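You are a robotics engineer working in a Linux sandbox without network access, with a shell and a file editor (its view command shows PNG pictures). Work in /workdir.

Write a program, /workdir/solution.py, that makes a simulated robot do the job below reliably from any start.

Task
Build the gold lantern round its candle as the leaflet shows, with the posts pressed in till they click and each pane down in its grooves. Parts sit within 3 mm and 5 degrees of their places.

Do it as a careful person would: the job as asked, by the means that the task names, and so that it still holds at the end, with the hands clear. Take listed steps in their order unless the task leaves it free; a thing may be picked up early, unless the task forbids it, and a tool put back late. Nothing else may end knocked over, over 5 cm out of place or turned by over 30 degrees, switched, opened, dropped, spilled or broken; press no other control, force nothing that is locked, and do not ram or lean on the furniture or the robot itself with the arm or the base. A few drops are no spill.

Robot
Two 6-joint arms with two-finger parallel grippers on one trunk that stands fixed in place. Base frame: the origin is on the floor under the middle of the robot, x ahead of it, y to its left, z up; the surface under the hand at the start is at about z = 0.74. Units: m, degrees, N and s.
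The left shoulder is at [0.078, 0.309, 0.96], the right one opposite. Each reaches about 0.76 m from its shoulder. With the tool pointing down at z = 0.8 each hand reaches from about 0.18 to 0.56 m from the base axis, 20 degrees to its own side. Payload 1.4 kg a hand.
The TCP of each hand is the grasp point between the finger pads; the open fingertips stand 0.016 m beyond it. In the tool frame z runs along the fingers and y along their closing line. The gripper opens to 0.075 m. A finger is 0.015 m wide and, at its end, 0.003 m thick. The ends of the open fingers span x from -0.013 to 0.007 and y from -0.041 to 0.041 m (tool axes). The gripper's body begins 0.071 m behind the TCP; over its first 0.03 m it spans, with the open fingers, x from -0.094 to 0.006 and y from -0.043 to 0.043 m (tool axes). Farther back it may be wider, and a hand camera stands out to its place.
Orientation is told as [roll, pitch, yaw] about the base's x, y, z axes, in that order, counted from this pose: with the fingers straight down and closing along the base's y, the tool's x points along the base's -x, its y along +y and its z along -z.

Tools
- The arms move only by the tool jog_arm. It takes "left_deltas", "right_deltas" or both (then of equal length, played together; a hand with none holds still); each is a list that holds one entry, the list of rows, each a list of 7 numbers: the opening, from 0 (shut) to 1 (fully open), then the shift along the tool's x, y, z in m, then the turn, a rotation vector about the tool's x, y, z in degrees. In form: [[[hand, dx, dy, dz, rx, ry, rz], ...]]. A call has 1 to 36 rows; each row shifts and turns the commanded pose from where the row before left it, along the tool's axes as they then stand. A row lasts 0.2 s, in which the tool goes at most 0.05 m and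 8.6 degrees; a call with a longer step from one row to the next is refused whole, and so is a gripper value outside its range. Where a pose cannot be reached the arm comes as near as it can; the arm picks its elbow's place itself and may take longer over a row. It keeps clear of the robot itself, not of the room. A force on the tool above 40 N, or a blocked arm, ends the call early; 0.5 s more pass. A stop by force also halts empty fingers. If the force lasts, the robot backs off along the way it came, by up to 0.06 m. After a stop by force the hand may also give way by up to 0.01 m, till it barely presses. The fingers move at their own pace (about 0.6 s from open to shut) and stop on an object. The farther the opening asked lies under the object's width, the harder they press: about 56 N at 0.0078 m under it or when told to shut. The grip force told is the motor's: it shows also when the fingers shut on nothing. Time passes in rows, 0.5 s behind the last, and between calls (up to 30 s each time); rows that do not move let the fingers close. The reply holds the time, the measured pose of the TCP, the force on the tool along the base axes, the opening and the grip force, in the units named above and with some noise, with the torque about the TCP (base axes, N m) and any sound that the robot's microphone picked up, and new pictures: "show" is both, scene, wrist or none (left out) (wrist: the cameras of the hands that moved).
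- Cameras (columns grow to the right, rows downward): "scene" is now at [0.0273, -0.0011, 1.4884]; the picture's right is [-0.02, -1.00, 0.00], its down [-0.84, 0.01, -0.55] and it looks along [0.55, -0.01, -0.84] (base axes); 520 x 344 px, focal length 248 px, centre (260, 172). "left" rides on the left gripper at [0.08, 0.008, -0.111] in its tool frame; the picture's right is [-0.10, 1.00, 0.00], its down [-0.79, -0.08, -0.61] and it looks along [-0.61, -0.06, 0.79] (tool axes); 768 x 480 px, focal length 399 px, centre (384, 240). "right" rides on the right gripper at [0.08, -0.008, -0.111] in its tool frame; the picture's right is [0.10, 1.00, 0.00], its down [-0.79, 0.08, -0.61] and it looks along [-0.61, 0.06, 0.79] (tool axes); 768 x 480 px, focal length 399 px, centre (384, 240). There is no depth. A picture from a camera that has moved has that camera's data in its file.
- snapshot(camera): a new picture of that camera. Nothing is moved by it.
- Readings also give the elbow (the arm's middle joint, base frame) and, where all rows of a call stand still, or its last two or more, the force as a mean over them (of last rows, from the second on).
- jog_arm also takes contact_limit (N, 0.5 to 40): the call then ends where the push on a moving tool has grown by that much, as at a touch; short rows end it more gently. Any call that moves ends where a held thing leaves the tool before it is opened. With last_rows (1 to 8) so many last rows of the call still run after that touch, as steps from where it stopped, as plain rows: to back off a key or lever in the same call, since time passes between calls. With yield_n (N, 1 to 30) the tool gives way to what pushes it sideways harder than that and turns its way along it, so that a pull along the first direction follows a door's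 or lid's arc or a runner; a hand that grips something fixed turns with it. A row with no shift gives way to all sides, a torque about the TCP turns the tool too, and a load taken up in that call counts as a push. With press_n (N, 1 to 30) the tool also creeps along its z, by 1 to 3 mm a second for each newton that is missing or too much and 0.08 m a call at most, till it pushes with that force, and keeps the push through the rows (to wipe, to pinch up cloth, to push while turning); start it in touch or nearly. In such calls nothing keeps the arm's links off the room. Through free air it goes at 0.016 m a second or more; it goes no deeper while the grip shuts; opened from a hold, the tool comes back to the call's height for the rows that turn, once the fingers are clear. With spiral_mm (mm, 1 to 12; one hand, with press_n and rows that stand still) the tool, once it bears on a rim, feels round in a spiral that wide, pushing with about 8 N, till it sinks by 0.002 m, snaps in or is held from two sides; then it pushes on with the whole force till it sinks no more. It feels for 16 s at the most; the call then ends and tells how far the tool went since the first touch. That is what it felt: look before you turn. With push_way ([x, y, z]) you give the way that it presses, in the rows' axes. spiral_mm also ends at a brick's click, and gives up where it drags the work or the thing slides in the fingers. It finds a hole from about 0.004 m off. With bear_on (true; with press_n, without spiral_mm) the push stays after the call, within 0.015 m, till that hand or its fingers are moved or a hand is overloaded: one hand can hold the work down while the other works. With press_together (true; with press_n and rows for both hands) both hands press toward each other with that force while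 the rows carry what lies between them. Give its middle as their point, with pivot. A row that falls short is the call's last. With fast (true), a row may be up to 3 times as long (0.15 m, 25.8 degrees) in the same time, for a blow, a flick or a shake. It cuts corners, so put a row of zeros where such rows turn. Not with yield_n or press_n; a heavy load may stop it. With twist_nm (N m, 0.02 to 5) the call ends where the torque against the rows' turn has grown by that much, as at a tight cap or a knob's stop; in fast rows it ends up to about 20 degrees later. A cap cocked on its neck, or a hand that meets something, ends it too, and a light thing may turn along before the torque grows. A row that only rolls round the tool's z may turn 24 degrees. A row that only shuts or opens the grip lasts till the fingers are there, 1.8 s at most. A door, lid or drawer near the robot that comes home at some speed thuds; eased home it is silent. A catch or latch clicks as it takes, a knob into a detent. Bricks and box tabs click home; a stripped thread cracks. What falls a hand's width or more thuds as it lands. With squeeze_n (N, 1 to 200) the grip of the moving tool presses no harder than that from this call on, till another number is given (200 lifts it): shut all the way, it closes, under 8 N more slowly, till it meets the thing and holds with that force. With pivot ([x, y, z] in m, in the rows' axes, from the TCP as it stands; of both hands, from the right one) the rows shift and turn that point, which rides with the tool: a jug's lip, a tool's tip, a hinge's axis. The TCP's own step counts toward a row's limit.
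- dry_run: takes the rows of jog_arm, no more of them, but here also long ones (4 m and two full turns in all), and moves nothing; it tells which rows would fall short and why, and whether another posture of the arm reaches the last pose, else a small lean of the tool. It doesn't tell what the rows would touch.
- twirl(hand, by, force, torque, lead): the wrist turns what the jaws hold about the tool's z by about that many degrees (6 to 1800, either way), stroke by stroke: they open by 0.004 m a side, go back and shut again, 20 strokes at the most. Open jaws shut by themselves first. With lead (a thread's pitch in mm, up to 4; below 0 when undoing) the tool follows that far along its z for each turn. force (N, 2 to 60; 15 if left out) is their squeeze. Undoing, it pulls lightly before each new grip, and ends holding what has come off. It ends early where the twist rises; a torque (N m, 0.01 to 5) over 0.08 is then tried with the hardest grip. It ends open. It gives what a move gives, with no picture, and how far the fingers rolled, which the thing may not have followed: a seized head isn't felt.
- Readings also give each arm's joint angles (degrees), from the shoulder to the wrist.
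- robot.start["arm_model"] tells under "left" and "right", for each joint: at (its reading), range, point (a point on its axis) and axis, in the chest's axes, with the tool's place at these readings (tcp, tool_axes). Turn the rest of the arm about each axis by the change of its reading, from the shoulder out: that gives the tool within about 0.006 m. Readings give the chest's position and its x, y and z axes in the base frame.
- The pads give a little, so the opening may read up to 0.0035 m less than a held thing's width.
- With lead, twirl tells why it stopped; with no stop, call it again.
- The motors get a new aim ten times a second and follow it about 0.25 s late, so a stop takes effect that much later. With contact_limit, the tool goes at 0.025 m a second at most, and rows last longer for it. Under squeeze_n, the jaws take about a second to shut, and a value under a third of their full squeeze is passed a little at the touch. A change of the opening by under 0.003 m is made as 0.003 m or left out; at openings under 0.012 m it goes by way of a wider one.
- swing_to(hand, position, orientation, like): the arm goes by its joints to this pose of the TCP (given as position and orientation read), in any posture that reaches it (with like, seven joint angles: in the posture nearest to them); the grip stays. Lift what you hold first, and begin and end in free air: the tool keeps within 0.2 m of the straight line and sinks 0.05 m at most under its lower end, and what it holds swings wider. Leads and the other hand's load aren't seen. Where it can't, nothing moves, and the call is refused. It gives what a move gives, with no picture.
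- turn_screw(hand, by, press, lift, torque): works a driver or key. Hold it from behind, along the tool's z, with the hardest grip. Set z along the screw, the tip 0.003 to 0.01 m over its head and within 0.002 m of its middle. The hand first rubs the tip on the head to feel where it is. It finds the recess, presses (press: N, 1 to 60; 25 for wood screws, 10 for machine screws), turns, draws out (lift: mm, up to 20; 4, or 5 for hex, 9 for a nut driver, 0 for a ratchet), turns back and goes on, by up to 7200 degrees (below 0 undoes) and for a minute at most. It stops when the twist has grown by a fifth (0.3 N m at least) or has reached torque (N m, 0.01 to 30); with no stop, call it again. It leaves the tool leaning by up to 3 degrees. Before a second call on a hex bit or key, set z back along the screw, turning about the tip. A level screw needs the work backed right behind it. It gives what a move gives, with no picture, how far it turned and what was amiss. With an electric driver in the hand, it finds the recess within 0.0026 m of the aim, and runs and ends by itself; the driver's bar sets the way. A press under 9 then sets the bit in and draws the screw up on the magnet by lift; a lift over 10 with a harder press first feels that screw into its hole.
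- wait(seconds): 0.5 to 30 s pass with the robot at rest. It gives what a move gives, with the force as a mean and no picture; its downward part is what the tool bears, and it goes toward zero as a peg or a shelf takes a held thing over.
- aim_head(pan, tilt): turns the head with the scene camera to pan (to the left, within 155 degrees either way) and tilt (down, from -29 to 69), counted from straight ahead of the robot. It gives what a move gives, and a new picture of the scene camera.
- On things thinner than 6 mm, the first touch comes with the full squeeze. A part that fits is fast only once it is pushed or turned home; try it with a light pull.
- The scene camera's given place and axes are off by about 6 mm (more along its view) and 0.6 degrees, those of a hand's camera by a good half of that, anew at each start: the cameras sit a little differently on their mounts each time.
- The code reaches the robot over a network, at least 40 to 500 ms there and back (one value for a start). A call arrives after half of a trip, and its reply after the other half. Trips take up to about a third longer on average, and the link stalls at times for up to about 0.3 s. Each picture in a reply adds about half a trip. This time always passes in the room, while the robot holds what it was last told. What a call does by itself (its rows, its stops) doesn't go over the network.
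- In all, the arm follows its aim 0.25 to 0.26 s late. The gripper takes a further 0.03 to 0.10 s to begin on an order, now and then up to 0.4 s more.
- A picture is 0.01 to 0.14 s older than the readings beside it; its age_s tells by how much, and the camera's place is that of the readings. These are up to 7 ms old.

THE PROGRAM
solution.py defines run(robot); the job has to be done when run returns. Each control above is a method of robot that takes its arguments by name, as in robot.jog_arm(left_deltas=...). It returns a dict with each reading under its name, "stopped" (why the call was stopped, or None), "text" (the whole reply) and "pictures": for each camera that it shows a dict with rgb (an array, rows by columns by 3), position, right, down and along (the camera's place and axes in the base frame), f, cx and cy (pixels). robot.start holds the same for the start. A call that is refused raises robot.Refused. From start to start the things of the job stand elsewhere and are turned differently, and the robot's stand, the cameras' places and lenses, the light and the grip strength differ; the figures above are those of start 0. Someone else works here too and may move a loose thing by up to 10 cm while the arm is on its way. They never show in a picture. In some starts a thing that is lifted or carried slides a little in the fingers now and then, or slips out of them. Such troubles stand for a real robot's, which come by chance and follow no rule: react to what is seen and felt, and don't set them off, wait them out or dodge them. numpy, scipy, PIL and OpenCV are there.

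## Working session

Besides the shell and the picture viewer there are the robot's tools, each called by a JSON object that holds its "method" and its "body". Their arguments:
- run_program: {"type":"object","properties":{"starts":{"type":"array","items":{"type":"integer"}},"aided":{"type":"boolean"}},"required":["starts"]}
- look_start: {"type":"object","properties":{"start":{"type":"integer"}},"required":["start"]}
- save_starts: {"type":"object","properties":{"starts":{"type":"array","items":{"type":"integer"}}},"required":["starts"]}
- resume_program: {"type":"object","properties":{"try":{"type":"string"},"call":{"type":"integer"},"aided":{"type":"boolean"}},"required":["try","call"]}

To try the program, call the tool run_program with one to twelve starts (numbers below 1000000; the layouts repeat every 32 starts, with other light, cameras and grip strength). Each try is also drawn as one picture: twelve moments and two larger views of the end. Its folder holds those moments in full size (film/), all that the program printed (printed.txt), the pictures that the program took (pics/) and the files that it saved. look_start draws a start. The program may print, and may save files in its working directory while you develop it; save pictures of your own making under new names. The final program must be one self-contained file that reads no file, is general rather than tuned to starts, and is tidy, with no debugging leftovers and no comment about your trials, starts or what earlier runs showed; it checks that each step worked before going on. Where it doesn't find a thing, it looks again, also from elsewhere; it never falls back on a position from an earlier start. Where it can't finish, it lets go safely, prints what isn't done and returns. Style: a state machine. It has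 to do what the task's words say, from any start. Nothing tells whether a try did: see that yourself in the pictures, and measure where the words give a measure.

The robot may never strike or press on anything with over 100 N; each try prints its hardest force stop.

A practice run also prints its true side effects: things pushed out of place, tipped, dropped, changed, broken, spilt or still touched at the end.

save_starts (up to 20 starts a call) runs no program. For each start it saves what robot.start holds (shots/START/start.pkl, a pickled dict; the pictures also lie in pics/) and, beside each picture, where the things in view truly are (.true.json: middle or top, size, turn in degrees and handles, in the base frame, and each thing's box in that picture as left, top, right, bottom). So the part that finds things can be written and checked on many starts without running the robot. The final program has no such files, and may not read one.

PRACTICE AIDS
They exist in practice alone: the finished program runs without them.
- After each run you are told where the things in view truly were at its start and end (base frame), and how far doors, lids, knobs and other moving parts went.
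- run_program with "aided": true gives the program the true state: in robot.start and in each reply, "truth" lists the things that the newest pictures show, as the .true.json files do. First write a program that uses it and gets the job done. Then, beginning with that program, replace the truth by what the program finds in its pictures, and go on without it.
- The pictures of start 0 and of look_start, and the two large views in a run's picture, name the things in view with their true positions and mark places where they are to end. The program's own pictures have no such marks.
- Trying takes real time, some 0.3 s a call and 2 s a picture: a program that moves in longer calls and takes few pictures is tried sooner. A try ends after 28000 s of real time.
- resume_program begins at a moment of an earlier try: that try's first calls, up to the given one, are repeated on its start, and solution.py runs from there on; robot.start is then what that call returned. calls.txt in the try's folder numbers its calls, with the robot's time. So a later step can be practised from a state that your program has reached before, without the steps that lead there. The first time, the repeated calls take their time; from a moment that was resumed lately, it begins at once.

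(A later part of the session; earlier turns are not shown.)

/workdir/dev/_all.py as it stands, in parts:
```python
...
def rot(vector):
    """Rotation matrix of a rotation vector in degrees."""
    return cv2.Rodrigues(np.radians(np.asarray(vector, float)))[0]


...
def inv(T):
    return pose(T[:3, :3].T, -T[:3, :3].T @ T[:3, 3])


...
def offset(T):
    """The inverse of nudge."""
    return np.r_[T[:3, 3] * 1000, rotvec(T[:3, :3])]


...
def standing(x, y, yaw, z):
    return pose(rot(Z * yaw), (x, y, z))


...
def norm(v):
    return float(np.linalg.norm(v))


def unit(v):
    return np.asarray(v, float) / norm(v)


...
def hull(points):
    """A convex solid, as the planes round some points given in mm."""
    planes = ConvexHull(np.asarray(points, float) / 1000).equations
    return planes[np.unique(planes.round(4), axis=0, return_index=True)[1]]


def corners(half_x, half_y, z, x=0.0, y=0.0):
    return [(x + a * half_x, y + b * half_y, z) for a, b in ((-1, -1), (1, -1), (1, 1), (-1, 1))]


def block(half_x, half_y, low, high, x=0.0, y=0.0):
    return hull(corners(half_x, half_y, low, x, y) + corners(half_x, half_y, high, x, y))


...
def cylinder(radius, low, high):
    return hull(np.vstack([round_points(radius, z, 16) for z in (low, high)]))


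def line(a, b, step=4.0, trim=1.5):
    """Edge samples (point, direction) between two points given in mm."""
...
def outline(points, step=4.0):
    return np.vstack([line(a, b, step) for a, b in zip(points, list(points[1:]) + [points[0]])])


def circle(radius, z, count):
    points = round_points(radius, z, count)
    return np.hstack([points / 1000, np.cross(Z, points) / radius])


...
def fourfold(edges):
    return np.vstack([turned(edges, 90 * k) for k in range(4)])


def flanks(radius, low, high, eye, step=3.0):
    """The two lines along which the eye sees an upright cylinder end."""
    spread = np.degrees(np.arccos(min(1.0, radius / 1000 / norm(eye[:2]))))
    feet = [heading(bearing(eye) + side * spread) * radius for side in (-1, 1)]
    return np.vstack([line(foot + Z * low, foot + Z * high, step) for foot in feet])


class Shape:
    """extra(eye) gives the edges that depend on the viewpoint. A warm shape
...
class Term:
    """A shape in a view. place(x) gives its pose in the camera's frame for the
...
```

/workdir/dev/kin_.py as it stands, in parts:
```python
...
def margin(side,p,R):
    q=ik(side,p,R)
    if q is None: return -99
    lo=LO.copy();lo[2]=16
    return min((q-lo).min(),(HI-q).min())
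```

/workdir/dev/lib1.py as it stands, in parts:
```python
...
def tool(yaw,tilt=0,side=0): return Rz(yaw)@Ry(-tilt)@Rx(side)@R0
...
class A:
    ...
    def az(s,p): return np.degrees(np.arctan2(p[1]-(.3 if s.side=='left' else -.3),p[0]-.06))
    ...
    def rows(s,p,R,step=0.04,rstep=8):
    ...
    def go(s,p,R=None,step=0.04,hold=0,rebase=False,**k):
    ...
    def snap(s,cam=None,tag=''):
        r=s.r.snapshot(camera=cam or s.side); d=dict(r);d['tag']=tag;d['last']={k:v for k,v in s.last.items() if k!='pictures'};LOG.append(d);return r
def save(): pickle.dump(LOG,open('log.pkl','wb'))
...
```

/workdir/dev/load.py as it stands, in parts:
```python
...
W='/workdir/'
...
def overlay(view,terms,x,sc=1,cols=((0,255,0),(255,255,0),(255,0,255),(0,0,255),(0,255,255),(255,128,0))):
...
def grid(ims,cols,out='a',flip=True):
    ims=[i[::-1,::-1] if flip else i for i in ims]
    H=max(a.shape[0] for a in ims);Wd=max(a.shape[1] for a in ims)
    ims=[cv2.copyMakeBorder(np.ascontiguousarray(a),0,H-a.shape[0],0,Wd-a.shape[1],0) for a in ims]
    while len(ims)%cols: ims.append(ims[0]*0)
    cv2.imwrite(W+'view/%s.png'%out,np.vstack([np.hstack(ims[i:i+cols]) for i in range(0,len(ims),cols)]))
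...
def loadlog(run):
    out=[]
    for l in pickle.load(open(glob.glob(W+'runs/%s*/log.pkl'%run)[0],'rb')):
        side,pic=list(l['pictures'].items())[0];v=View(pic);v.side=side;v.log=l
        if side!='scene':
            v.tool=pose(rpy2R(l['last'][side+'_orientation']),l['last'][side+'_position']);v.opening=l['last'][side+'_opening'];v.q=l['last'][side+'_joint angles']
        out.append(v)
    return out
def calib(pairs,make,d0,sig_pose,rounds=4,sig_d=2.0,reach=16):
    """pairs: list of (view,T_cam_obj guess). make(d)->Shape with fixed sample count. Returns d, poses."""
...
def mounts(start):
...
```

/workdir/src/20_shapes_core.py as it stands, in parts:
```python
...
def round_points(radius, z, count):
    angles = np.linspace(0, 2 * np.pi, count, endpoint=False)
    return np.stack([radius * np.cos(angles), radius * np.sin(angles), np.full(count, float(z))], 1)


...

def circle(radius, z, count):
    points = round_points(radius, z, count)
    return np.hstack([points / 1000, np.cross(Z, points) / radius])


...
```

View /workdir/view/a.png

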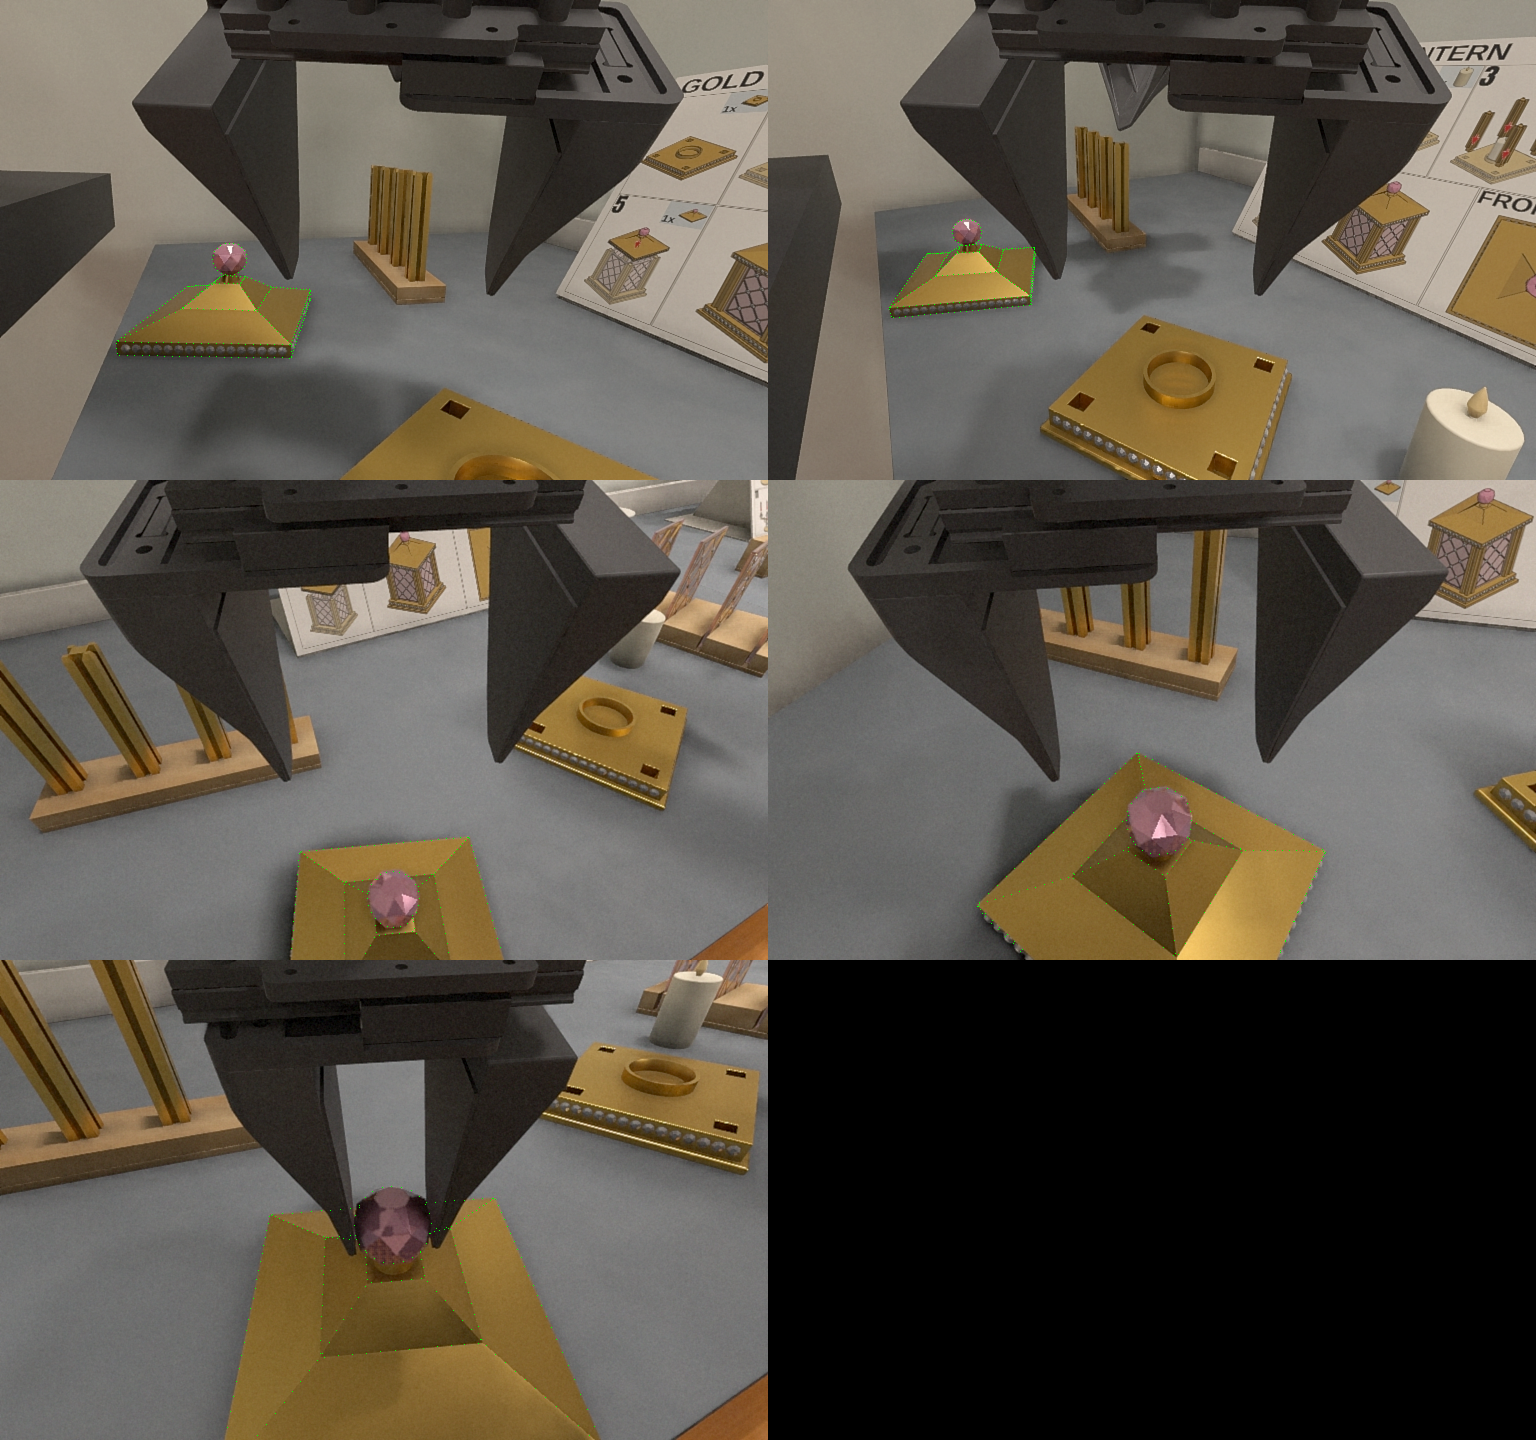

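```bash
cd /workdir/dev; cat > c2.py <<'E'
from load import *
Ms=mounts(6)
V6=loadlog('006');V7=loadlog('007');V8=loadlog('008')
def cam(v): return v.tool@Ms[v.side]
def moved(e,x,y,z): return e+np.r_[x,y,z,0,0,0]/1000
def post(g,c,ins,h,x=0,z=0,w=9):
    S=[block(c,c,z,z+120,x)];E=[]
    for a,b in((1,1),(1,-1),(-1,1),(-1,-1)):
        m,r=(w+g)/2,(w-g)/2
        S.append(hull(corners(r,r,z,x+a*m,b*m)+corners(r,r,z+120-h,x+a*m,b*m)+corners(r-ins,r-ins,z+120,x+a*m,b*m)))
    m,r=(w+g)/2,(w-g)/2
    lo,hi,top=corners(r,r,0,m,m),corners(r,r,120-h,m,m),corners(r-ins,r-ins,120,m,m)
    for k in(1,2,3): E+= [line(lo[k],hi[k],(120-h)/16),line(hi[k],top[k],10,1.5)]
    E+=[line(top[k],top[(k+1)%4],10,.8) for k in range(4)]+[line((-g,c,120),(g,c,120),g*.7,.3),line(lo[1],lo[2],10,1),line(lo[2],lo[3],10,1)]
    return S,moved(fourfold(np.vstack(E)),x,0,z)
def rack(d):
    g,c,ins,h,L,Wd,H,w=d
    S=[block(L,Wd,0,H)];E=[]
    for z in(0,H):
        p=corners(L,Wd,z);E+=[line(p[k],p[(k+1)%4],(L/15 if k%2==0 else Wd/5)) for k in range(4)]
    E+=[line(a,b,H/4) for a,b in zip(corners(L,Wd,0),corners(L,Wd,H))]
    for x in(-90,-30,30,90):
        s,e=post(g,c,ins,h,x,20,w);S+=s;E.append(e)
    return Shape(S,E,warm=True)
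B=standing(.488,.333,-98,.74)
V=[V6[i] for i in(0,1,2,3,8,9)]+[V7[9]]+[V8[i] for i in (2,)]
d,Ts=calib([(v,inv(cam(v))@B) for v in V],rack,[2.75,5,1.5,5,115,28,20,9],[5,5,5,2,2,2],rounds=8,sig_d=np.array([.5,.5,.5,1,1,1,1,.3]))
grid([overlay(v,[Term(v,rack(d),lambda x,T=T:T)],0,2)[:760,200:1400] for v,T in zip(V,Ts)][1:4:2],1)
for v,T in zip(V,Ts): print(v.side,offset(inv(B)@cam(v)@T))
E
python3 c2.py
```

```text
[  2.51   5.05   1.48   3.99 115.12  27.95  19.52   9.  ] 0.84
[  2.51   5.05   1.39   3.78 115.12  27.94  19.46   8.99] 0.84
[  2.51   5.06   1.33   3.76 115.12  27.94  19.45   8.99] 0.84
[  2.51   5.07   1.29   3.79 115.12  27.94  19.46   8.99] 0.84
[  2.5    5.08   1.26   3.82 115.12  27.94  19.47   8.99] 0.84
[  2.5    5.08   1.24   3.84 115.12  27.94  19.47   8.99] 0.85
[  2.47   5.06   1.19   3.97 115.14  27.94  19.48   8.98] 0.84
[  2.47   5.05   1.14   4.06 115.16  27.95  19.48   8.98] 0.84
left [ 2.99 -0.77 -3.08 -0.46 -0.27 -1.86]
left [ 2.35 -0.3  -2.75 -0.51 -0.27 -1.85]
left [ 1.04 -0.52 -2.61 -0.48 -0.17 -1.83]
left [ 0.34 -0.26 -2.57 -0.5  -0.15 -1.74]
right [-2.8  13.45 -0.26  0.49 -0.29 -2.  ]
right [-4.03 12.07  1.42  0.46 -0.07 -2.31]
left [ 0.76 -0.33 -2.17 -0.55 -0.15 -1.79]
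left [ 1.98  1.73 -7.33 -0.45  0.15 -1.05]
```

View /workdir/view/a.png

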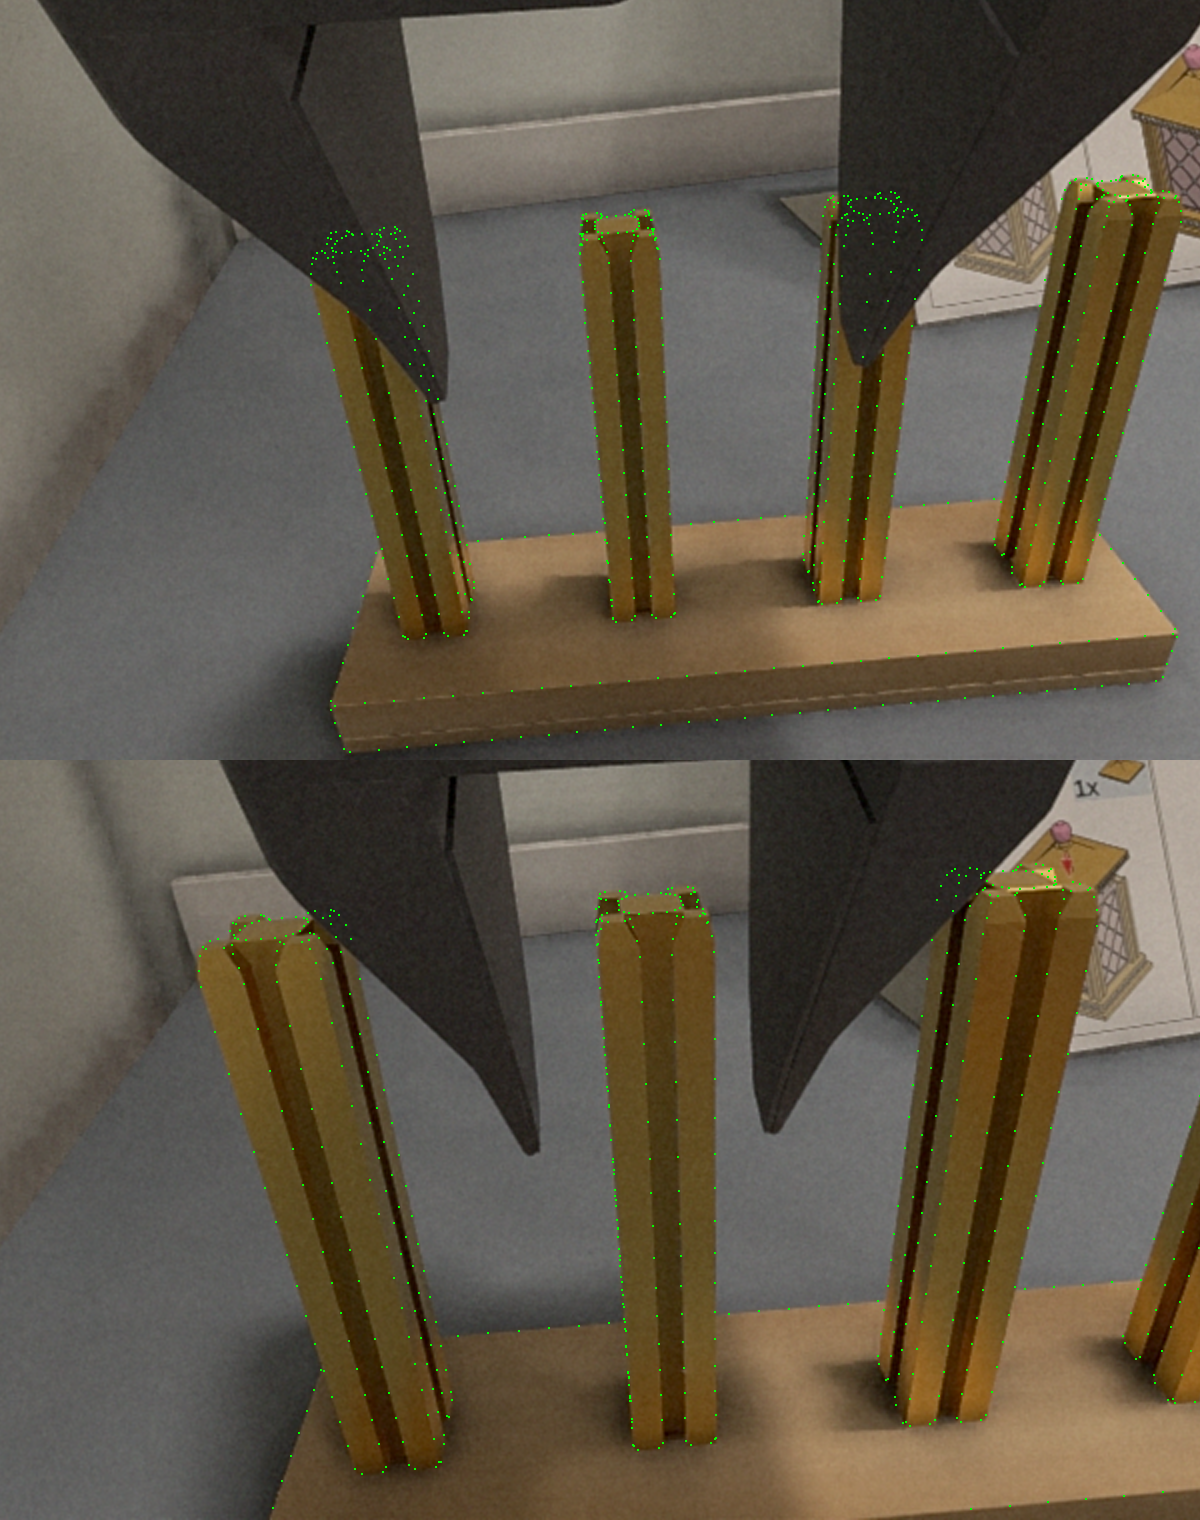

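```bash
cd /workdir/dev; cat > c3.py <<'E'
from load import *
Ms=mounts(6)
V6=loadlog('006');V7=loadlog('007');V8=loadlog('008')
def cam(v): return v.tool@Ms[v.side]
def moved(e,x,y,z): return e+np.r_[x,y,z,0,0,0]/1000
def wires(d):
    a,lo,hi,r,yw=d[:5]
    h=(hi-lo)/3;W=[]
    P=lambda i,j:(a*i,0,lo+h*j)
    for i in(-1,1): W.append(line(P(i,0),P(i,3),(hi-lo)/15,4))
    for j in(0,3): W.append(line(P(-1,j),P(1,j),a/5,4))
    for i in(-1,0):
        for j in range(3):
            c=P(i+.5,j+.5)
            for p in(P(i,j),P(i+1,j),P(i,j+1),P(i+1,j+1)): W.append(line(c,p,100,6))
    return np.vstack(W)
def paneedges(d,eye):
    r,yw=d[3:5];w=wires(d);w[:,1]=np.sign(eye[1])*yw/1000
    n=np.cross(w[:,3:],eye-w[:,:3]);n/=np.linalg.norm(n,axis=1)[:,None]
    n=np.hstack([n,0*n])*r/1000
    W2,T2=d[5:7]
    box=[outline([(-W2,y,0),(W2,y,0),(W2,y,117),(-W2,y,117)],7.1) for y in(-T2,T2)]
    return np.vstack([w+n,w-n]+box)
def rack(d):
    L,Wd,H=d[7:10]
    S=[block(L,Wd,0,H)];E=[]
    for z in(0,H):
        p=corners(L,Wd,z);E+=[line(p[k],p[(k+1)%4],(L/8 if k%2==0 else Wd/14)) for k in range(4)]
    E+=[line(a,b,H/4) for a,b in zip(corners(L,Wd,0),corners(L,Wd,H))]
    ys=(-75,-25,25,75)
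    S+=[block(42.5,.5,6,123,0,y) for y in ys]
    return Shape(S,E,extra=lambda eye:np.vstack([moved(paneedges(d,eye-np.array([0,y,6])/1000),0,y,6) for y in ys]))
B=standing(.453,-.305,-74,.74)
V=[V8[i] for i in (11,12,13,14)]+[V6[i] for i in(12,13,14)]
d,Ts=calib([(v,inv(cam(v))@B) for v in V],rack,[35.5,3,114,1.3,2,42.5,2,55,95,26],[5,5,5,2,2,2],rounds=10,sig_d=np.array([1,1,1,.5,.5,.5,.3,.3,.3,.3]))
grid([overlay(v,[Term(v,rack(d),lambda x,T=T:T)],0,3)[:900,600:1500] for v,T in zip(V,Ts)][1:6:4],2)
for v,T in zip(V,Ts): print(v.side,offset(inv(B)@cam(v)@T))
def candle(d):
    r,h=d
    return Shape([cylinder(r,0,h)],[circle(r,0,30),circle(r,h,30)],extra=lambda eye:flanks(r,0,h,eye,h/14))
B=standing(.444,-.173,0,.74)
V=[V6[i] for i in(6,12,13)]+[V8[i] for i in (5,6,13,14,15,17)]+[V7[i] for i in (6,12)]
d,Ts=calib([(v,inv(cam(v))@B) for v in V],candle,[20,62],[8,8,8,1,1,.01],rounds=6,sig_d=np.array([.01,5]),reach=30)
for v,T in zip(V,Ts): print(v.side,offset(inv(B)@cam(v)@T))
E
python3 c3.py
```

```text
[ 35.4    3.05 114.4    1.24   2.01  42.37   2.06  55.24  94.92  25.2 ] 0.64
[ 35.18   3.51 114.6    1.19   2.04  42.22   2.05  55.18  94.72  25.42] 0.7
[ 35.06   3.73 114.69   1.15   2.07  42.14   2.05  55.14  94.63  25.52] 0.71
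[ 35.     3.76 114.73   1.12   2.09  42.12   2.05  55.14  94.63  25.56] 0.71
[ 34.98   3.76 114.75   1.11   2.11  42.11   2.05  55.14  94.64  25.59] 0.71
[ 34.97   3.75 114.76   1.09   2.12  42.11   2.04  55.15  94.64  25.61] 0.7
[ 34.96   3.74 114.77   1.09   2.13  42.11   2.04  55.15  94.65  25.61] 0.7
[ 34.94   3.76 114.78   1.08   2.14  42.11   2.03  55.15  94.64  25.63] 0.7
[ 34.96   3.69 114.72   1.1    2.13  42.12   2.03  55.2   94.73  25.57] 0.7
[ 34.97   3.65 114.69   1.1    2.12  42.13   2.03  55.22  94.77  25.56] 0.7
right [10.07 -5.66 -5.93 -1.46 -2.05 -1.35]
right [ 7.92 -3.49 -7.27 -1.86 -1.75 -1.57]
right [ 8.68 -8.6  -8.08 -2.03 -1.82 -0.85]
right [12.99 -4.93  3.78 -1.68 -2.46  0.34]
right [14.53 -5.16  4.02 -1.74 -2.42  0.17]
right [ 1.4  -3.97 -1.51 -1.37 -2.69 -0.82]
right [ 7.93 -2.9  -1.85 -1.44 -2.69 -0.91]
[20.   61.49] 0.97
[20.   61.38] 0.97
[20.   61.33] 0.97
[20.  61.3] 0.97
[20.   61.26] 0.97
[20.   61.22] 0.97
left [-3.91 -2.96 -5.68 -0.6   0.38 -0.  ]
right [  0.26 -11.19  -9.36  -2.14   0.39   0.  ]
right [ 0.38 -7.97 -8.75 -1.86  0.19 -0.  ]
left [-8.04 -8.34 -4.46 -0.84  0.51 -0.  ]
left [-8.98 -4.91 -5.25 -0.71  0.53 -0.  ]
right [ -2.56  -7.67 -14.92  -1.56   0.14  -0.  ]
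right [-0.33 -9.76 -9.2  -2.14  0.32 -0.  ]
right [ 6.9  -6.4   3.24 -1.55 -1.01  0.01]
left [-3.45 -9.76 -2.3  -1.05  0.19  0.  ]
left [ -3.68 -12.45  -0.59  -1.22  -0.04   0.  ]
left [-3.38 -3.24 -5.62 -0.62  0.15 -0.  ]
```

View /workdir/view/a.png

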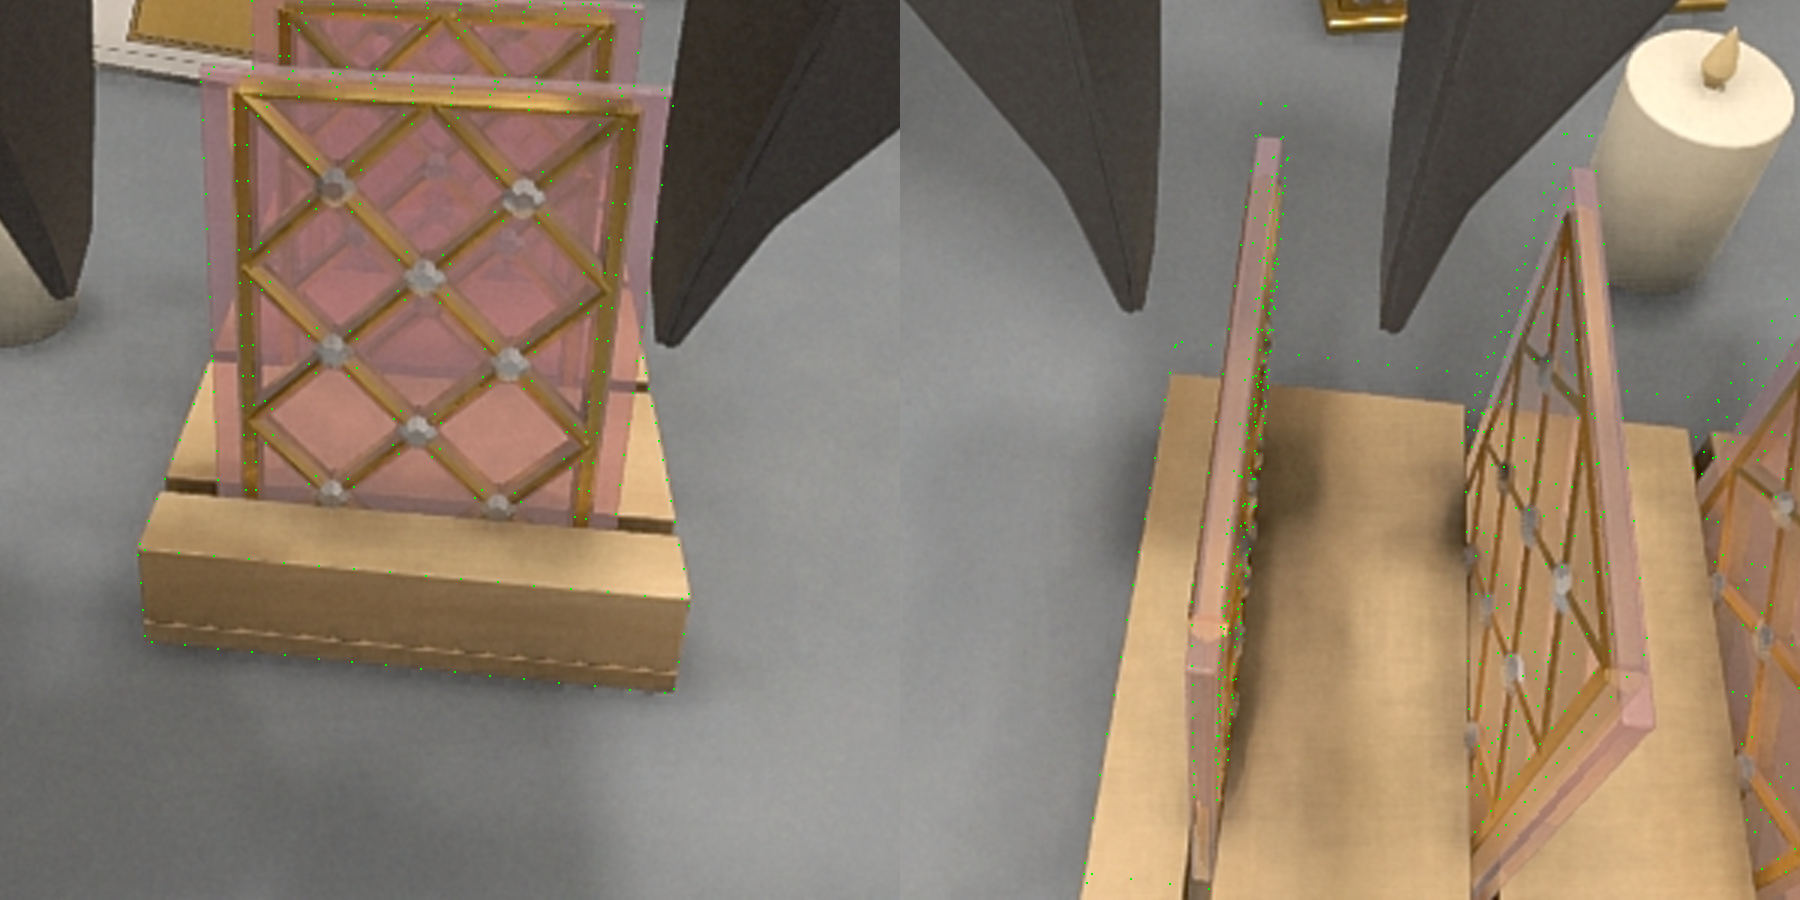

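```bash
cd /workdir; cat > src/24_parts.py <<'E'

def base_shape():
    side = [line((-63, 63, 19.8), (63, 63, 19.8), 4.5), line((-67.6, 67.6, 1.3), (67.6, 67.6, 1.3), 6),
            line((63, 63, 6), (63, 63, 19.8)), outline(corners(6.35, 6.35, 20, 48, 48), 3)]
    rings = [circle(24.85, 29, 36), circle(22.3, 29, 36), circle(24.9, 20, 36)]
    solids = [block(67.6, 67.6, 1, 5), block(63, 63, 5, 19.8), cylinder(24.85, 20, 29)]
    return Shape(solids, [fourfold(np.vstack(side))] + rings, warm=True)


def post_shape():
    """Its origin is at the shoulder, where the tenon begins."""
    low, high, top = (corners(r, r, z, 5.75, 5.75) for r, z in ((3.25, 0), (3.25, 116), (2, 120)))
    ribs = [hull(np.array(low + high + top) @ rot(Z * 90 * k)) for k in range(4)]
    side = [line(low[k], high[k], 8, 3) for k in (1, 2, 3)]
    side += [line(a, b, 9, 1) for a, b in ((top[1], top[2]), (top[2], top[3]), (low[1], low[2]), (low[2], low[3]),
                                          (high[2], top[2]), ((-2.5, 5, 120), (2.5, 5, 120)))]
    side += [line((6, 6, -1), (6, 6, -10), 2.5), line((-4.2, 4.2, -13), (4.2, 4.2, -13), 2.5)]
    tenon = hull(corners(6, 6, 0) + corners(6, 6, -10) + corners(4.2, 4.2, -13))
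    return Shape(ribs + [block(5, 5, 0, 120), tenon], [fourfold(np.vstack(side))], warm=True)


def pane_shape():
    """Its origin is at the middle of its lower edge, which runs along x."""
    def node(i, j):
        return 35.3 * i, 0, 3.2 + 37 * j
    wires = [line(node(i, 0), node(i, 3), 7, 4) for i in (-1, 1)]
    wires += [line(node(-1, j), node(1, j), 7, 4) for j in (0, 3)]
    wires += [line(node(i + 0.5, j + 0.5), node(i + a, j + b), 20, 7)
              for i in (-1, 0) for j in range(3) for a in (0, 1) for b in (0, 1)]
    wires = np.vstack(wires)

    def wire_flanks(eye):
        way = np.cross(wires[:, 3:], eye - wires[:, :3])
        way = np.hstack([way / np.linalg.norm(way, axis=1)[:, None] * 0.00115, 0 * way])
        near = wires + [0, np.sign(eye[1]) * 0.0021, 0, 0, 0, 0]
        facing = abs(unit(eye - [0, 0, 0.06])[1]) > 0.2
        return np.vstack([near + way, near - way]) if facing else np.zeros((0, 6))
    return Shape([block(42.4, 2, 0, 117)], box_edges(42.4, 2, 0, 117, 4.5), wire_flanks)


def roof_shape():
    levels = [(62, 0), (62, 10.6), (29.2, 23.7), (10.6, 39.4)]
    side = [line((-a, a, z), (a, a, z), 5) for a, z in levels]
    side += [line((a, a, z), (b, b, w)) for (a, z), (b, w) in zip(levels, levels[1:])]
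    rings = [corners(a, a, z) for a, z in levels]
    ball = np.vstack([round_points(13.3 * np.cos(k), 57.8 + 13.3 * np.sin(k), 8) for k in (-1.2, -0.4, 0.4, 1.2)])

    def ball_outline(eye):
        centre = Z * 0.0578
        way = unit(eye - centre)
        across = unit(np.cross(way, Z))
        R, ring = np.stack([across, np.cross(way, across), way]), circle(13.7, 0, 20)
        return np.hstack([ring[:, :3] @ R + centre, ring[:, 3:] @ R])
    solids = [hull(rings[0] + rings[1] + rings[2]), hull(rings[2] + rings[3]), hull(ball)]
    return Shape(solids, [fourfold(np.vstack(side))], ball_outline, warm=True)


def candle_shape():
    return Shape([cylinder(20, 0, 61.5), cylinder(3.5, 61.5, 80)], [circle(20, 0, 36), circle(20, 61.5, 36)],
                 lambda eye: flanks(20, 0, 61.5, eye))


def block_shape(half_x, half_y, height):
    return Shape([block(half_x, half_y, 0, height)], box_edges(half_x, half_y, 0, height, 6), warm=True)


SHAPES = {"base": base_shape(), "post": post_shape(), "pane": pane_shape(), "roof": roof_shape(),
          "candle": candle_shape(), "post block": block_shape(115, 28, 19.7),
          "pane block": block_shape(55, 95, 25.7)}
E
python3 - <<'E'
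s=open('/workdir/src/20_shapes_core.py').read()
s=s.replace('''def circle(''','''def box_edges(half_x, half_y, low, high, step):
    bottom, top = corners(half_x, half_y, low), corners(half_x, half_y, high)
    return [outline(bottom, step), outline(top, step)] + [line(a, b, step) for a, b in zip(bottom, top)]


def circle(''')
open('/workdir/src/20_shapes_core.py','w').write(s)
E
cat > dev/exp6.py <<'E'
def run(robot):
    L,Rr=A(robot,'left'),A(robot,'right')
    rng=np.random.default_rng(1)
    for a,s in((L,1),(Rr,-1)): a.go([.25,.42*s,1.02],tool(0,25))
    robot.aim_head(pan=0,tilt=52)
    r=L.snap('scene','scene')
    T={t['name']:np.array(t['centre']) for t in r['truth']}
    for a,s,names in((L,1,['lantern base','lantern roof','post block']),(Rr,-1,['lantern base','slotted block','lantern roof'])):
        n=0
        for k in range(400):
            c=T[names[(0,0,1,2)[n%4]]]
            yaw=a.az(c)+rng.uniform(-60,60);R=tool(yaw,rng.uniform(0,35),rng.uniform(-25,25))
            dist=rng.uniform(.22,.38)
            along=R@np.array([-.61,0,.79]);down=R@np.array([-.79,0,-.61])
            p=c-dist*(along-.22*down)-R@np.array([.08,0,-.11])
            if p[2]<.915 or p[0]<.2 or p[1]>.45 or p[1]<-.45 or p[0]>.52 or margin(a.side,p,R)<8: continue
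            import io,contextlib
            with contextlib.redirect_stdout(io.StringIO()): ok=a.rows(p,R)
            if ok is None: continue
            a.go(p,R);a.snap(tag=names[(0,0,1,2)[n%4]]);n+=1
            if n==16:break
        a.go([.25,.42*s,1.02],tool(0,25))
    save()
E
cat dev/kin_.py dev/lib1.py dev/exp6.py > solution.py; cd dev; python3 -c "
from load import *
print({k:len(v.edges) for k,v in SHAPES.items()})"
```

```text
{'base': 388, 'post': 244, 'pane': 188, 'roof': 356, 'candle': 72, 'post block': 200, 'pane block': 216}
```

{"method": "run_program", "body": {"starts": [2,3,15], "aided": true}}

```text
start 2: the program crashed; ended at 11 s after 10 calls; force stops 0; side effects: none; picture: runs/009_start2/film.png
truly, at the start (base frame, m): lantern base middle [0.396, -0.049, 0.754], turned 107.0 degrees; lantern candle middle [0.434, -0.213, 0.78], turned 80.0 degrees; lantern roof middle [0.376, 0.192, 0.776], turned 84.0 degrees; trellis pane middle [0.416, -0.401, 0.804], turned -99.0 degrees; trellis pane middle [0.465, -0.409, 0.804], turned -99.0 degrees; trellis pane middle [0.514, -0.417, 0.804], turned -99.0 degrees; trellis pane middle [0.564, -0.424, 0.804], turned -99.0 degrees; lantern post middle [0.608, 0.2, 0.813], turned -114.0 degrees; lantern post middle [0.584, 0.146, 0.813], turned -114.0 degrees; lantern post middle [0.56, 0.091, 0.813], turned -114.0 degrees; lantern post middle [0.535, 0.036, 0.813], turned -114.0 degrees; slotted block middle [0.49, -0.413, 0.753], turned -99.0 degrees; large crystal ball middle [0.51, -0.675, 0.757], turned -90.0 degrees; cross arm middle [0.375, -0.825, 0.761], turned -90.0 degrees
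truly, at the end (base frame, m): lantern base middle [0.396, -0.049, 0.754], turned 107.0 degrees; lantern candle middle [0.434, -0.213, 0.78], turned 80.0 degrees; lantern roof middle [0.376, 0.192, 0.776], turned 84.0 degrees; trellis pane middle [0.416, -0.401, 0.804], turned -99.0 degrees; trellis pane middle [0.465, -0.409, 0.804], turned -99.0 degrees; trellis pane middle [0.514, -0.417, 0.804], turned -99.0 degrees; trellis pane middle [0.564, -0.424, 0.804], turned -99.0 degrees; lantern post middle [0.608, 0.2, 0.813], turned -114.0 degrees; lantern post middle [0.584, 0.146, 0.813], turned -114.0 degrees; lantern post middle [0.56, 0.091, 0.813], turned -114.0 degrees; lantern post middle [0.535, 0.036, 0.813], turned -114.0 degrees; slotted block middle [0.49, -0.413, 0.753], turned -99.0 degrees; post block middle [0.572, 0.118, 0.75], turned -114.0 degrees; large crystal ball middle [0.51, -0.675, 0.757], turned -90.0 degrees
l cmd [0.25 0.42 1.02] err [ 0.5 -0.1 -0.2] [0.3 0.3 0.2] F [0.6, 1.0, 0.3] op 0.075 0.0 None t 1.4 
r cmd [ 0.25 -0.42  1.02] err [ 1.2 -1.9  0.1] [-0.1  0.2 -0. ] F [0.1, 0.1, 0.2] op 0.075 0.1 None t 2.8 
l cmd [ 0.2779 -0.0118  0.9745] err [-1.5  0.8  1. ] [ 0.4 -0.2 -0.2] F [-1.3, 2.0, -0.9] op 0.075 0.2 None t 7.2 
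l cmd [0.2345 0.0227 0.9201] err [-0.4 -0.5  0.6] [0.1 0.1 0.1] F [1.2, -1.8, 0.6] op 0.075 0.0 None t 8.7 
l cmd [0.2581 0.1425 0.9499] err [-0.1  0.8 -1.6] [ 0.5 -0.2 -0.2] F [1.2, -1.0, 1.4] op 0.075 0.1 None t 11.0 
Traceback (most recent call last):
  File "solution.py", line 81, in run
    c=T[names[(0,0,1,2)[n%4]]]
      ~^^^^^^^^^^^^^^^^^^^^^^^
KeyError: 'post block'

start 3: the program ran to its end; ended at 98 s after 70 calls; force stops 0; side effects: none; picture: runs/009_start3/film.png
truly, at the start (base frame, m): lantern base middle [0.373, -0.08, 0.754], turned -56.0 degrees; lantern candle middle [0.355, 0.156, 0.78], turned 177.0 degrees; lantern roof middle [0.327, 0.303, 0.776], turned 42.0 degrees; trellis pane middle [0.376, -0.289, 0.804], turned -77.0 degrees; trellis pane middle [0.425, -0.278, 0.804], turned -77.0 degrees; trellis pane middle [0.474, -0.267, 0.804], turned -77.0 degrees; trellis pane middle [0.523, -0.256, 0.804], turned -77.0 degrees; lantern post middle [0.507, 0.376, 0.813], turned -94.0 degrees; lantern post middle [0.503, 0.316, 0.813], turned -94.0 degrees; lantern post middle [0.499, 0.256, 0.813], turned -94.0 degrees; lantern post middle [0.495, 0.196, 0.813], turned -94.0 degrees; slotted block middle [0.449, -0.272, 0.753], turned -77.0 degrees; post block middle [0.501, 0.286, 0.75], turned -94.0 degrees
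truly, at the end (base frame, m): lantern base middle [0.373, -0.08, 0.754], turned -56.0 degrees; lantern candle middle [0.355, 0.156, 0.78], turned 177.0 degrees; lantern roof middle [0.327, 0.303, 0.776], turned 42.0 degrees; trellis pane middle [0.376, -0.289, 0.804], turned -77.0 degrees; trellis pane middle [0.425, -0.278, 0.804], turned -77.0 degrees; trellis pane middle [0.474, -0.267, 0.804], turned -77.0 degrees; trellis pane middle [0.523, -0.256, 0.804], turned -77.0 degrees; lantern post middle [0.507, 0.376, 0.813], turned -94.0 degrees; lantern post middle [0.503, 0.316, 0.813], turned -94.0 degrees; lantern post middle [0.499, 0.256, 0.813], turned -94.0 degrees; lantern post middle [0.495, 0.196, 0.813], turned -94.0 degrees; large crystal ball middle [0.41, -0.575, 0.757], turned -90.0 degrees; slotted block middle [0.449, -0.272, 0.753], turned -77.0 degrees; crystal drop middle [0.49, -0.605, 0.776], turned -90.0 degrees; post block middle [0.501, 0.286, 0.75], turned -94.0 degrees; small crystal ball middle [0.41, -0.66, 0.755], turned -90.0 degrees
one t 38.9 
l cmd [ 0.3157 -0.0358  0.9336] err [-0.9  0.1  0.8] [-0.3 -0.   0.2] F [-1.6, 3.2, -1.5] op 0.075 0.1 None t 42.2 
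l cmd [ 0.316  -0.0521  0.9273] err [-0.3  0.3 -2.9] [ 0.7  0.1 -0.2] F [-1.4, 1.4, -1.2] op 0.075 0.1 None t 44.5 
l cmd [0.2092 0.2925 0.9933] err [1.8 0.9 0.1] [ 0.2 -0.3  0.2] F [1.9, 0.1, 1.3] op 0.075 0.1 None t 47.5 
l cmd [0.3901 0.2582 0.9466] err [-0.4  0.9  0.5] [ 0.3 -0.3 -0.1] F [-2.4, 0.0, -0.5] op 0.075 0.1 None t 49.5 
l cmd [0.25 0.42 1.02] err [ 1.5 -0.9 -0.4] [ 0.2  0.2 -0. ] F [-1.0, -0.3, -1.6] op 0.075 0.2 None t 51.6 
r cmd [ 0.3009 -0.0826  0.9378] err [ 0.5 -0.5  1. ] [ 0.  -0.7 -0. ] F [-2.0, -2.3, -0.9] op 0.075 0.1 None t 54.1 
r cmd [ 0.3122 -0.1328  0.9167] err [-0.4  0.5 -0.7] [-0.3  0.1 -0.2] F [0.1, 1.2, 0.0] op 0.075 0.1 None t 56.7 
r cmd [ 0.3388 -0.3094  0.9261] err [-1.4 -0.3 -2.1] [-0.1  0.3  0. ] F [0.5, -0.8, -0.3] op 0.075 0.1 None t 58.7 
r cmd [0.264  0.1513 0.9184] err [1.  0.3 0.4] [-0.1 -0.1 -0.2] F [-1.1, -2.6, -1.1] op 0.075 0.0 None t 62.0 
r cmd [ 0.2262 -0.085   0.9398] err [0.  2.4 0.9] [-0.1  0.3  0.3] F [-0.7, 0.6, -0.7] op 0.075 0.1 None t 64.4 
r cmd [ 0.2215 -0.1354  0.9378] err [0.5 1.7 0.2] [-0.1  0.1 -0.3] F [1.3, 0.8, 1.0] op 0.075 0.0 None t 66.0 
r cmd [ 0.3454 -0.2944  0.9761] err [-1.5  1.3 -0.2] [ 0.1  0.  -0. ] F [1.9, 1.0, 1.0] op 0.075 0.0 None t 68.1 
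r cmd [0.2827 0.1514 0.9535] err [-0.3  0.   1.9] [ 0.2 -0.2 -0.3] F [1.4, 2.2, 0.4] op 0.075 0.0 None t 71.5 
r cmd [ 0.2798 -0.1616  0.9679] err [ 0.7 -0.   2. ] [-0.3 -0.1 -0.1] F [-0.9, 0.0, -1.3] op 0.075 0.0 None t 74.3 
r cmd [ 0.294  -0.163   0.9405] err [ 0.5 -0.5  0.4] [ 0.   0.4 -0.5] F [-0.6, 0.1, -0.4] op 0.075 0.0 None t 76.4 
r cmd [ 0.3279 -0.2308  0.9735] err [-0.9  1.   0.2] [0.1 0.3 0.2] F [1.0, 0.7, 0.2] op 0.075 0.0 None t 79.4 
r cmd [0.2853 0.144  0.9337] err [ 1.7 -0.6  1.4] [-0.1 -0.2 -0.2] F [-0.8, -2.5, -0.7] op 0.075 0.1 None t 83.0 
r cmd [ 0.3133 -0.1205  0.9351] err [ 1.7  0.9 -0.3] [-0.3 -0.2  0.3] F [1.4, 1.1, 0.3] op 0.075 0.1 None t 85.7 
r cmd [ 0.3336 -0.1499  0.9542] err [-1.   0.6  1. ] [-0.3 -0.1 -0. ] F [-0.7, -0.4, -0.7] op 0.075 0.0 None t 87.3 
r cmd [ 0.3405 -0.3509  0.9564] err [1.  1.  1.2] [-0.4  0.3 -0.2] F [1.4, 1.3, 0.0] op 0.075 0.1 None t 89.5 
r cmd [0.2541 0.1893 0.9767] err [3.5 1.5 1. ] [ 0.3 -0.2 -0. ] F [-2.5, -2.3, -0.7] op 0.075 0.0 None t 93.2 
r cmd [ 0.25 -0.42  1.02] err [-1.6  1.3  1.4] [ 0.1  0.4 -0.1] F [-1.2, 0.4, -0.6] op 0.075 0.1 None t 97.4

start 15: the program ran to its end; ended at 88 s after 70 calls; force stops 0; side effects: none; picture: runs/009_start15/film.png
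truly, at the start (base frame, m): lantern base middle [0.43, -0.104, 0.754], turned 148.0 degrees; lantern candle middle [0.272, -0.213, 0.78], turned 62.0 degrees; lantern roof middle [0.297, 0.158, 0.776], turned -30.0 degrees; trellis pane middle [0.354, -0.412, 0.804], turned -72.0 degrees; trellis pane middle [0.402, -0.397, 0.804], turned -72.0 degrees; trellis pane middle [0.449, -0.382, 0.804], turned -72.0 degrees; trellis pane middle [0.497, -0.366, 0.804], turned -72.0 degrees; lantern post middle [0.516, 0.259, 0.813], turned -109.0 degrees; lantern post middle [0.497, 0.202, 0.813], turned -109.0 degrees; lantern post middle [0.477, 0.145, 0.813], turned -109.0 degrees; lantern post middle [0.458, 0.088, 0.813], turned -109.0 degrees; slotted block middle [0.426, -0.389, 0.753], turned -72.0 degrees; post block middle [0.487, 0.173, 0.75], turned -109.0 degrees
truly, at the end (base frame, m): lantern base middle [0.43, -0.104, 0.754], turned 148.0 degrees; lantern candle middle [0.272, -0.213, 0.78], turned 62.0 degrees; lantern roof middle [0.297, 0.158, 0.776], turned -30.0 degrees; trellis pane middle [0.354, -0.412, 0.804], turned -72.0 degrees; trellis pane middle [0.402, -0.397, 0.804], turned -72.0 degrees; trellis pane middle [0.449, -0.382, 0.804], turned -72.0 degrees; trellis pane middle [0.497, -0.366, 0.804], turned -72.0 degrees; lantern post middle [0.516, 0.259, 0.813], turned -109.0 degrees; lantern post middle [0.497, 0.202, 0.813], turned -109.0 degrees; lantern post middle [0.477, 0.145, 0.813], turned -109.0 degrees; lantern post middle [0.458, 0.088, 0.813], turned -109.0 degrees; slotted block middle [0.426, -0.389, 0.753], turned -72.0 degrees; large crystal ball middle [0.46, -0.675, 0.757], turned -90.0 degrees; post block middle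 [0.487, 0.173, 0.75], turned -109.0 degrees
.9506] err [ 1.3  1.  -0.8] [0.2 0.  0. ] F [2.3, -2.3, 1.1] op 0.075 0.1 None t 37.4 
l cmd [0.209  0.216  0.9237] err [  6.9 -10.9   1.6] [-0.3  0.6  0.8] F [0.1, -0.5, 0.7] op 0.075 0.1 None t 39.8 ["left hand out of reach, approached as far as the arm can: row 8 (row 8: the arm would meet the robot's body; short by 0.012 m and 1.0 degrees)"]
l cmd [0.4403 0.2279 0.9338] err [ 5.4 -8.9  0.2] [-0.5 -0.   1.1] F [-2.9, 0.4, -1.1] op 0.075 0.1 None t 42.0 
l cmd [0.25 0.42 1.02] err [  4.5 -12.3  -0.5] [-0.2  0.5  0.7] F [-0.1, 1.1, 2.4] op 0.075 0.1 None t 44.6 
r cmd [ 0.3631 -0.1488  0.9167] err [-1.7  1.4  2.1] [0.4 0.  0.1] F [-1.3, -0.8, -0.2] op 0.075 0.0 None t 46.9 
r cmd [ 0.3443 -0.1827  0.9271] err [-0.4  1.4  0.5] [-0.3 -0.2 -0.1] F [1.4, 0.2, -0.4] op 0.075 0.1 None t 48.1 
r cmd [ 0.2746 -0.4062  0.9417] err [-1.2  0.8  1.4] [-0.3 -0.2 -0.2] F [-1.0, 1.3, -1.0] op 0.075 0.2 None t 50.1 
r cmd [0.2625 0.0359 0.9824] err [-0.1 -0.5 -2.5] [ 0.1 -0.2 -0.2] F [-1.0, -1.7, -1.7] op 0.075 0.1 None t 53.3 
r cmd [ 0.3154 -0.1892  0.9591] err [0.1 0.3 1.8] [-0.3  0.1  0. ] F [0.2, 0.7, 0.4] op 0.075 0.1 None t 55.5 
r cmd [ 0.2837 -0.0906  0.9398] err [ 1.2 -0.1  0.6] [ 0.3 -0.1 -0. ] F [0.4, -2.3, -0.2] op 0.075 0.0 None t 57.6 
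r cmd [ 0.2845 -0.3116  0.9368] err [ 0.1  0.6 -0.7] [-0.1 -0.1  0.1] F [0.3, 0.7, -0.9] op 0.075 0.1 None t 59.9 
r cmd [0.2736 0.067  0.9232] err [ 0.3 -0.   0.7] [ 0.  -0.3 -0. ] F [-1.4, -2.5, -0.6] op 0.075 0.1 None t 63.7 
r cmd [ 0.3442 -0.1663  0.9771] err [ 0.2  2.8 -1.4] [0.2 0.1 0.3] F [-1.0, 0.5, -0.8] op 0.075 0.1 None t 65.9 
r cmd [ 0.3445 -0.1683  0.9418] err [-0.   1.2 -0.2] [-0.1  0.1  0.3] F [0.4, 0.6, 1.2] op 0.075 0.1 None t 68.5 
r cmd [ 0.3593 -0.3793  0.9218] err [-0.3  0.8 -0.3] [ 0.2 -0.  -0.2] F [-1.2, 0.2, 0.6] op 0.075 0.0 None t 70.5 
r cmd [0.3156 0.014  0.9698] err [1.6 0.8 1.4] [ 0.1 -0.  -0. ] F [-2.2, -1.3, -0.8] op 0.075 0.0 None t 73.5 
r cmd [ 0.3395 -0.1529  0.9796] err [ 1.5  1.3 -0.3] [-0.  -0.1  0.5] F [-1.4, 0.2, -0.2] op 0.075 0.0 None t 76.3 
r cmd [ 0.3499 -0.2044  0.9575] err [ 0.5  1.5 -1. ] [0.  0.2 0.2] F [2.0, 1.6, -0.2] op 0.075 0.0 None t 78.5 
r cmd [ 0.298  -0.3815  0.9388] err [ 1.8 -0.9 -0.9] [-0.   0.1  0.5] F [0.8, 0.2, -0.3] op 0.075 0.0 None t 80.7 
r cmd [0.2168 0.0918 0.9214] err [ 0.8 -0.7 -0. ] [0.2 0.2 0.1] F [-0.1, -1.6, -0.5] op 0.075 0.1 None t 84.1 
r cmd [ 0.25 -0.42  1.02] err [ 0.9 -2.  -1.1] [-0.2 -0.2 -0.2] F [1.3, 0.5, 0.1] op 0.075 0.0 None t 87.7
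```

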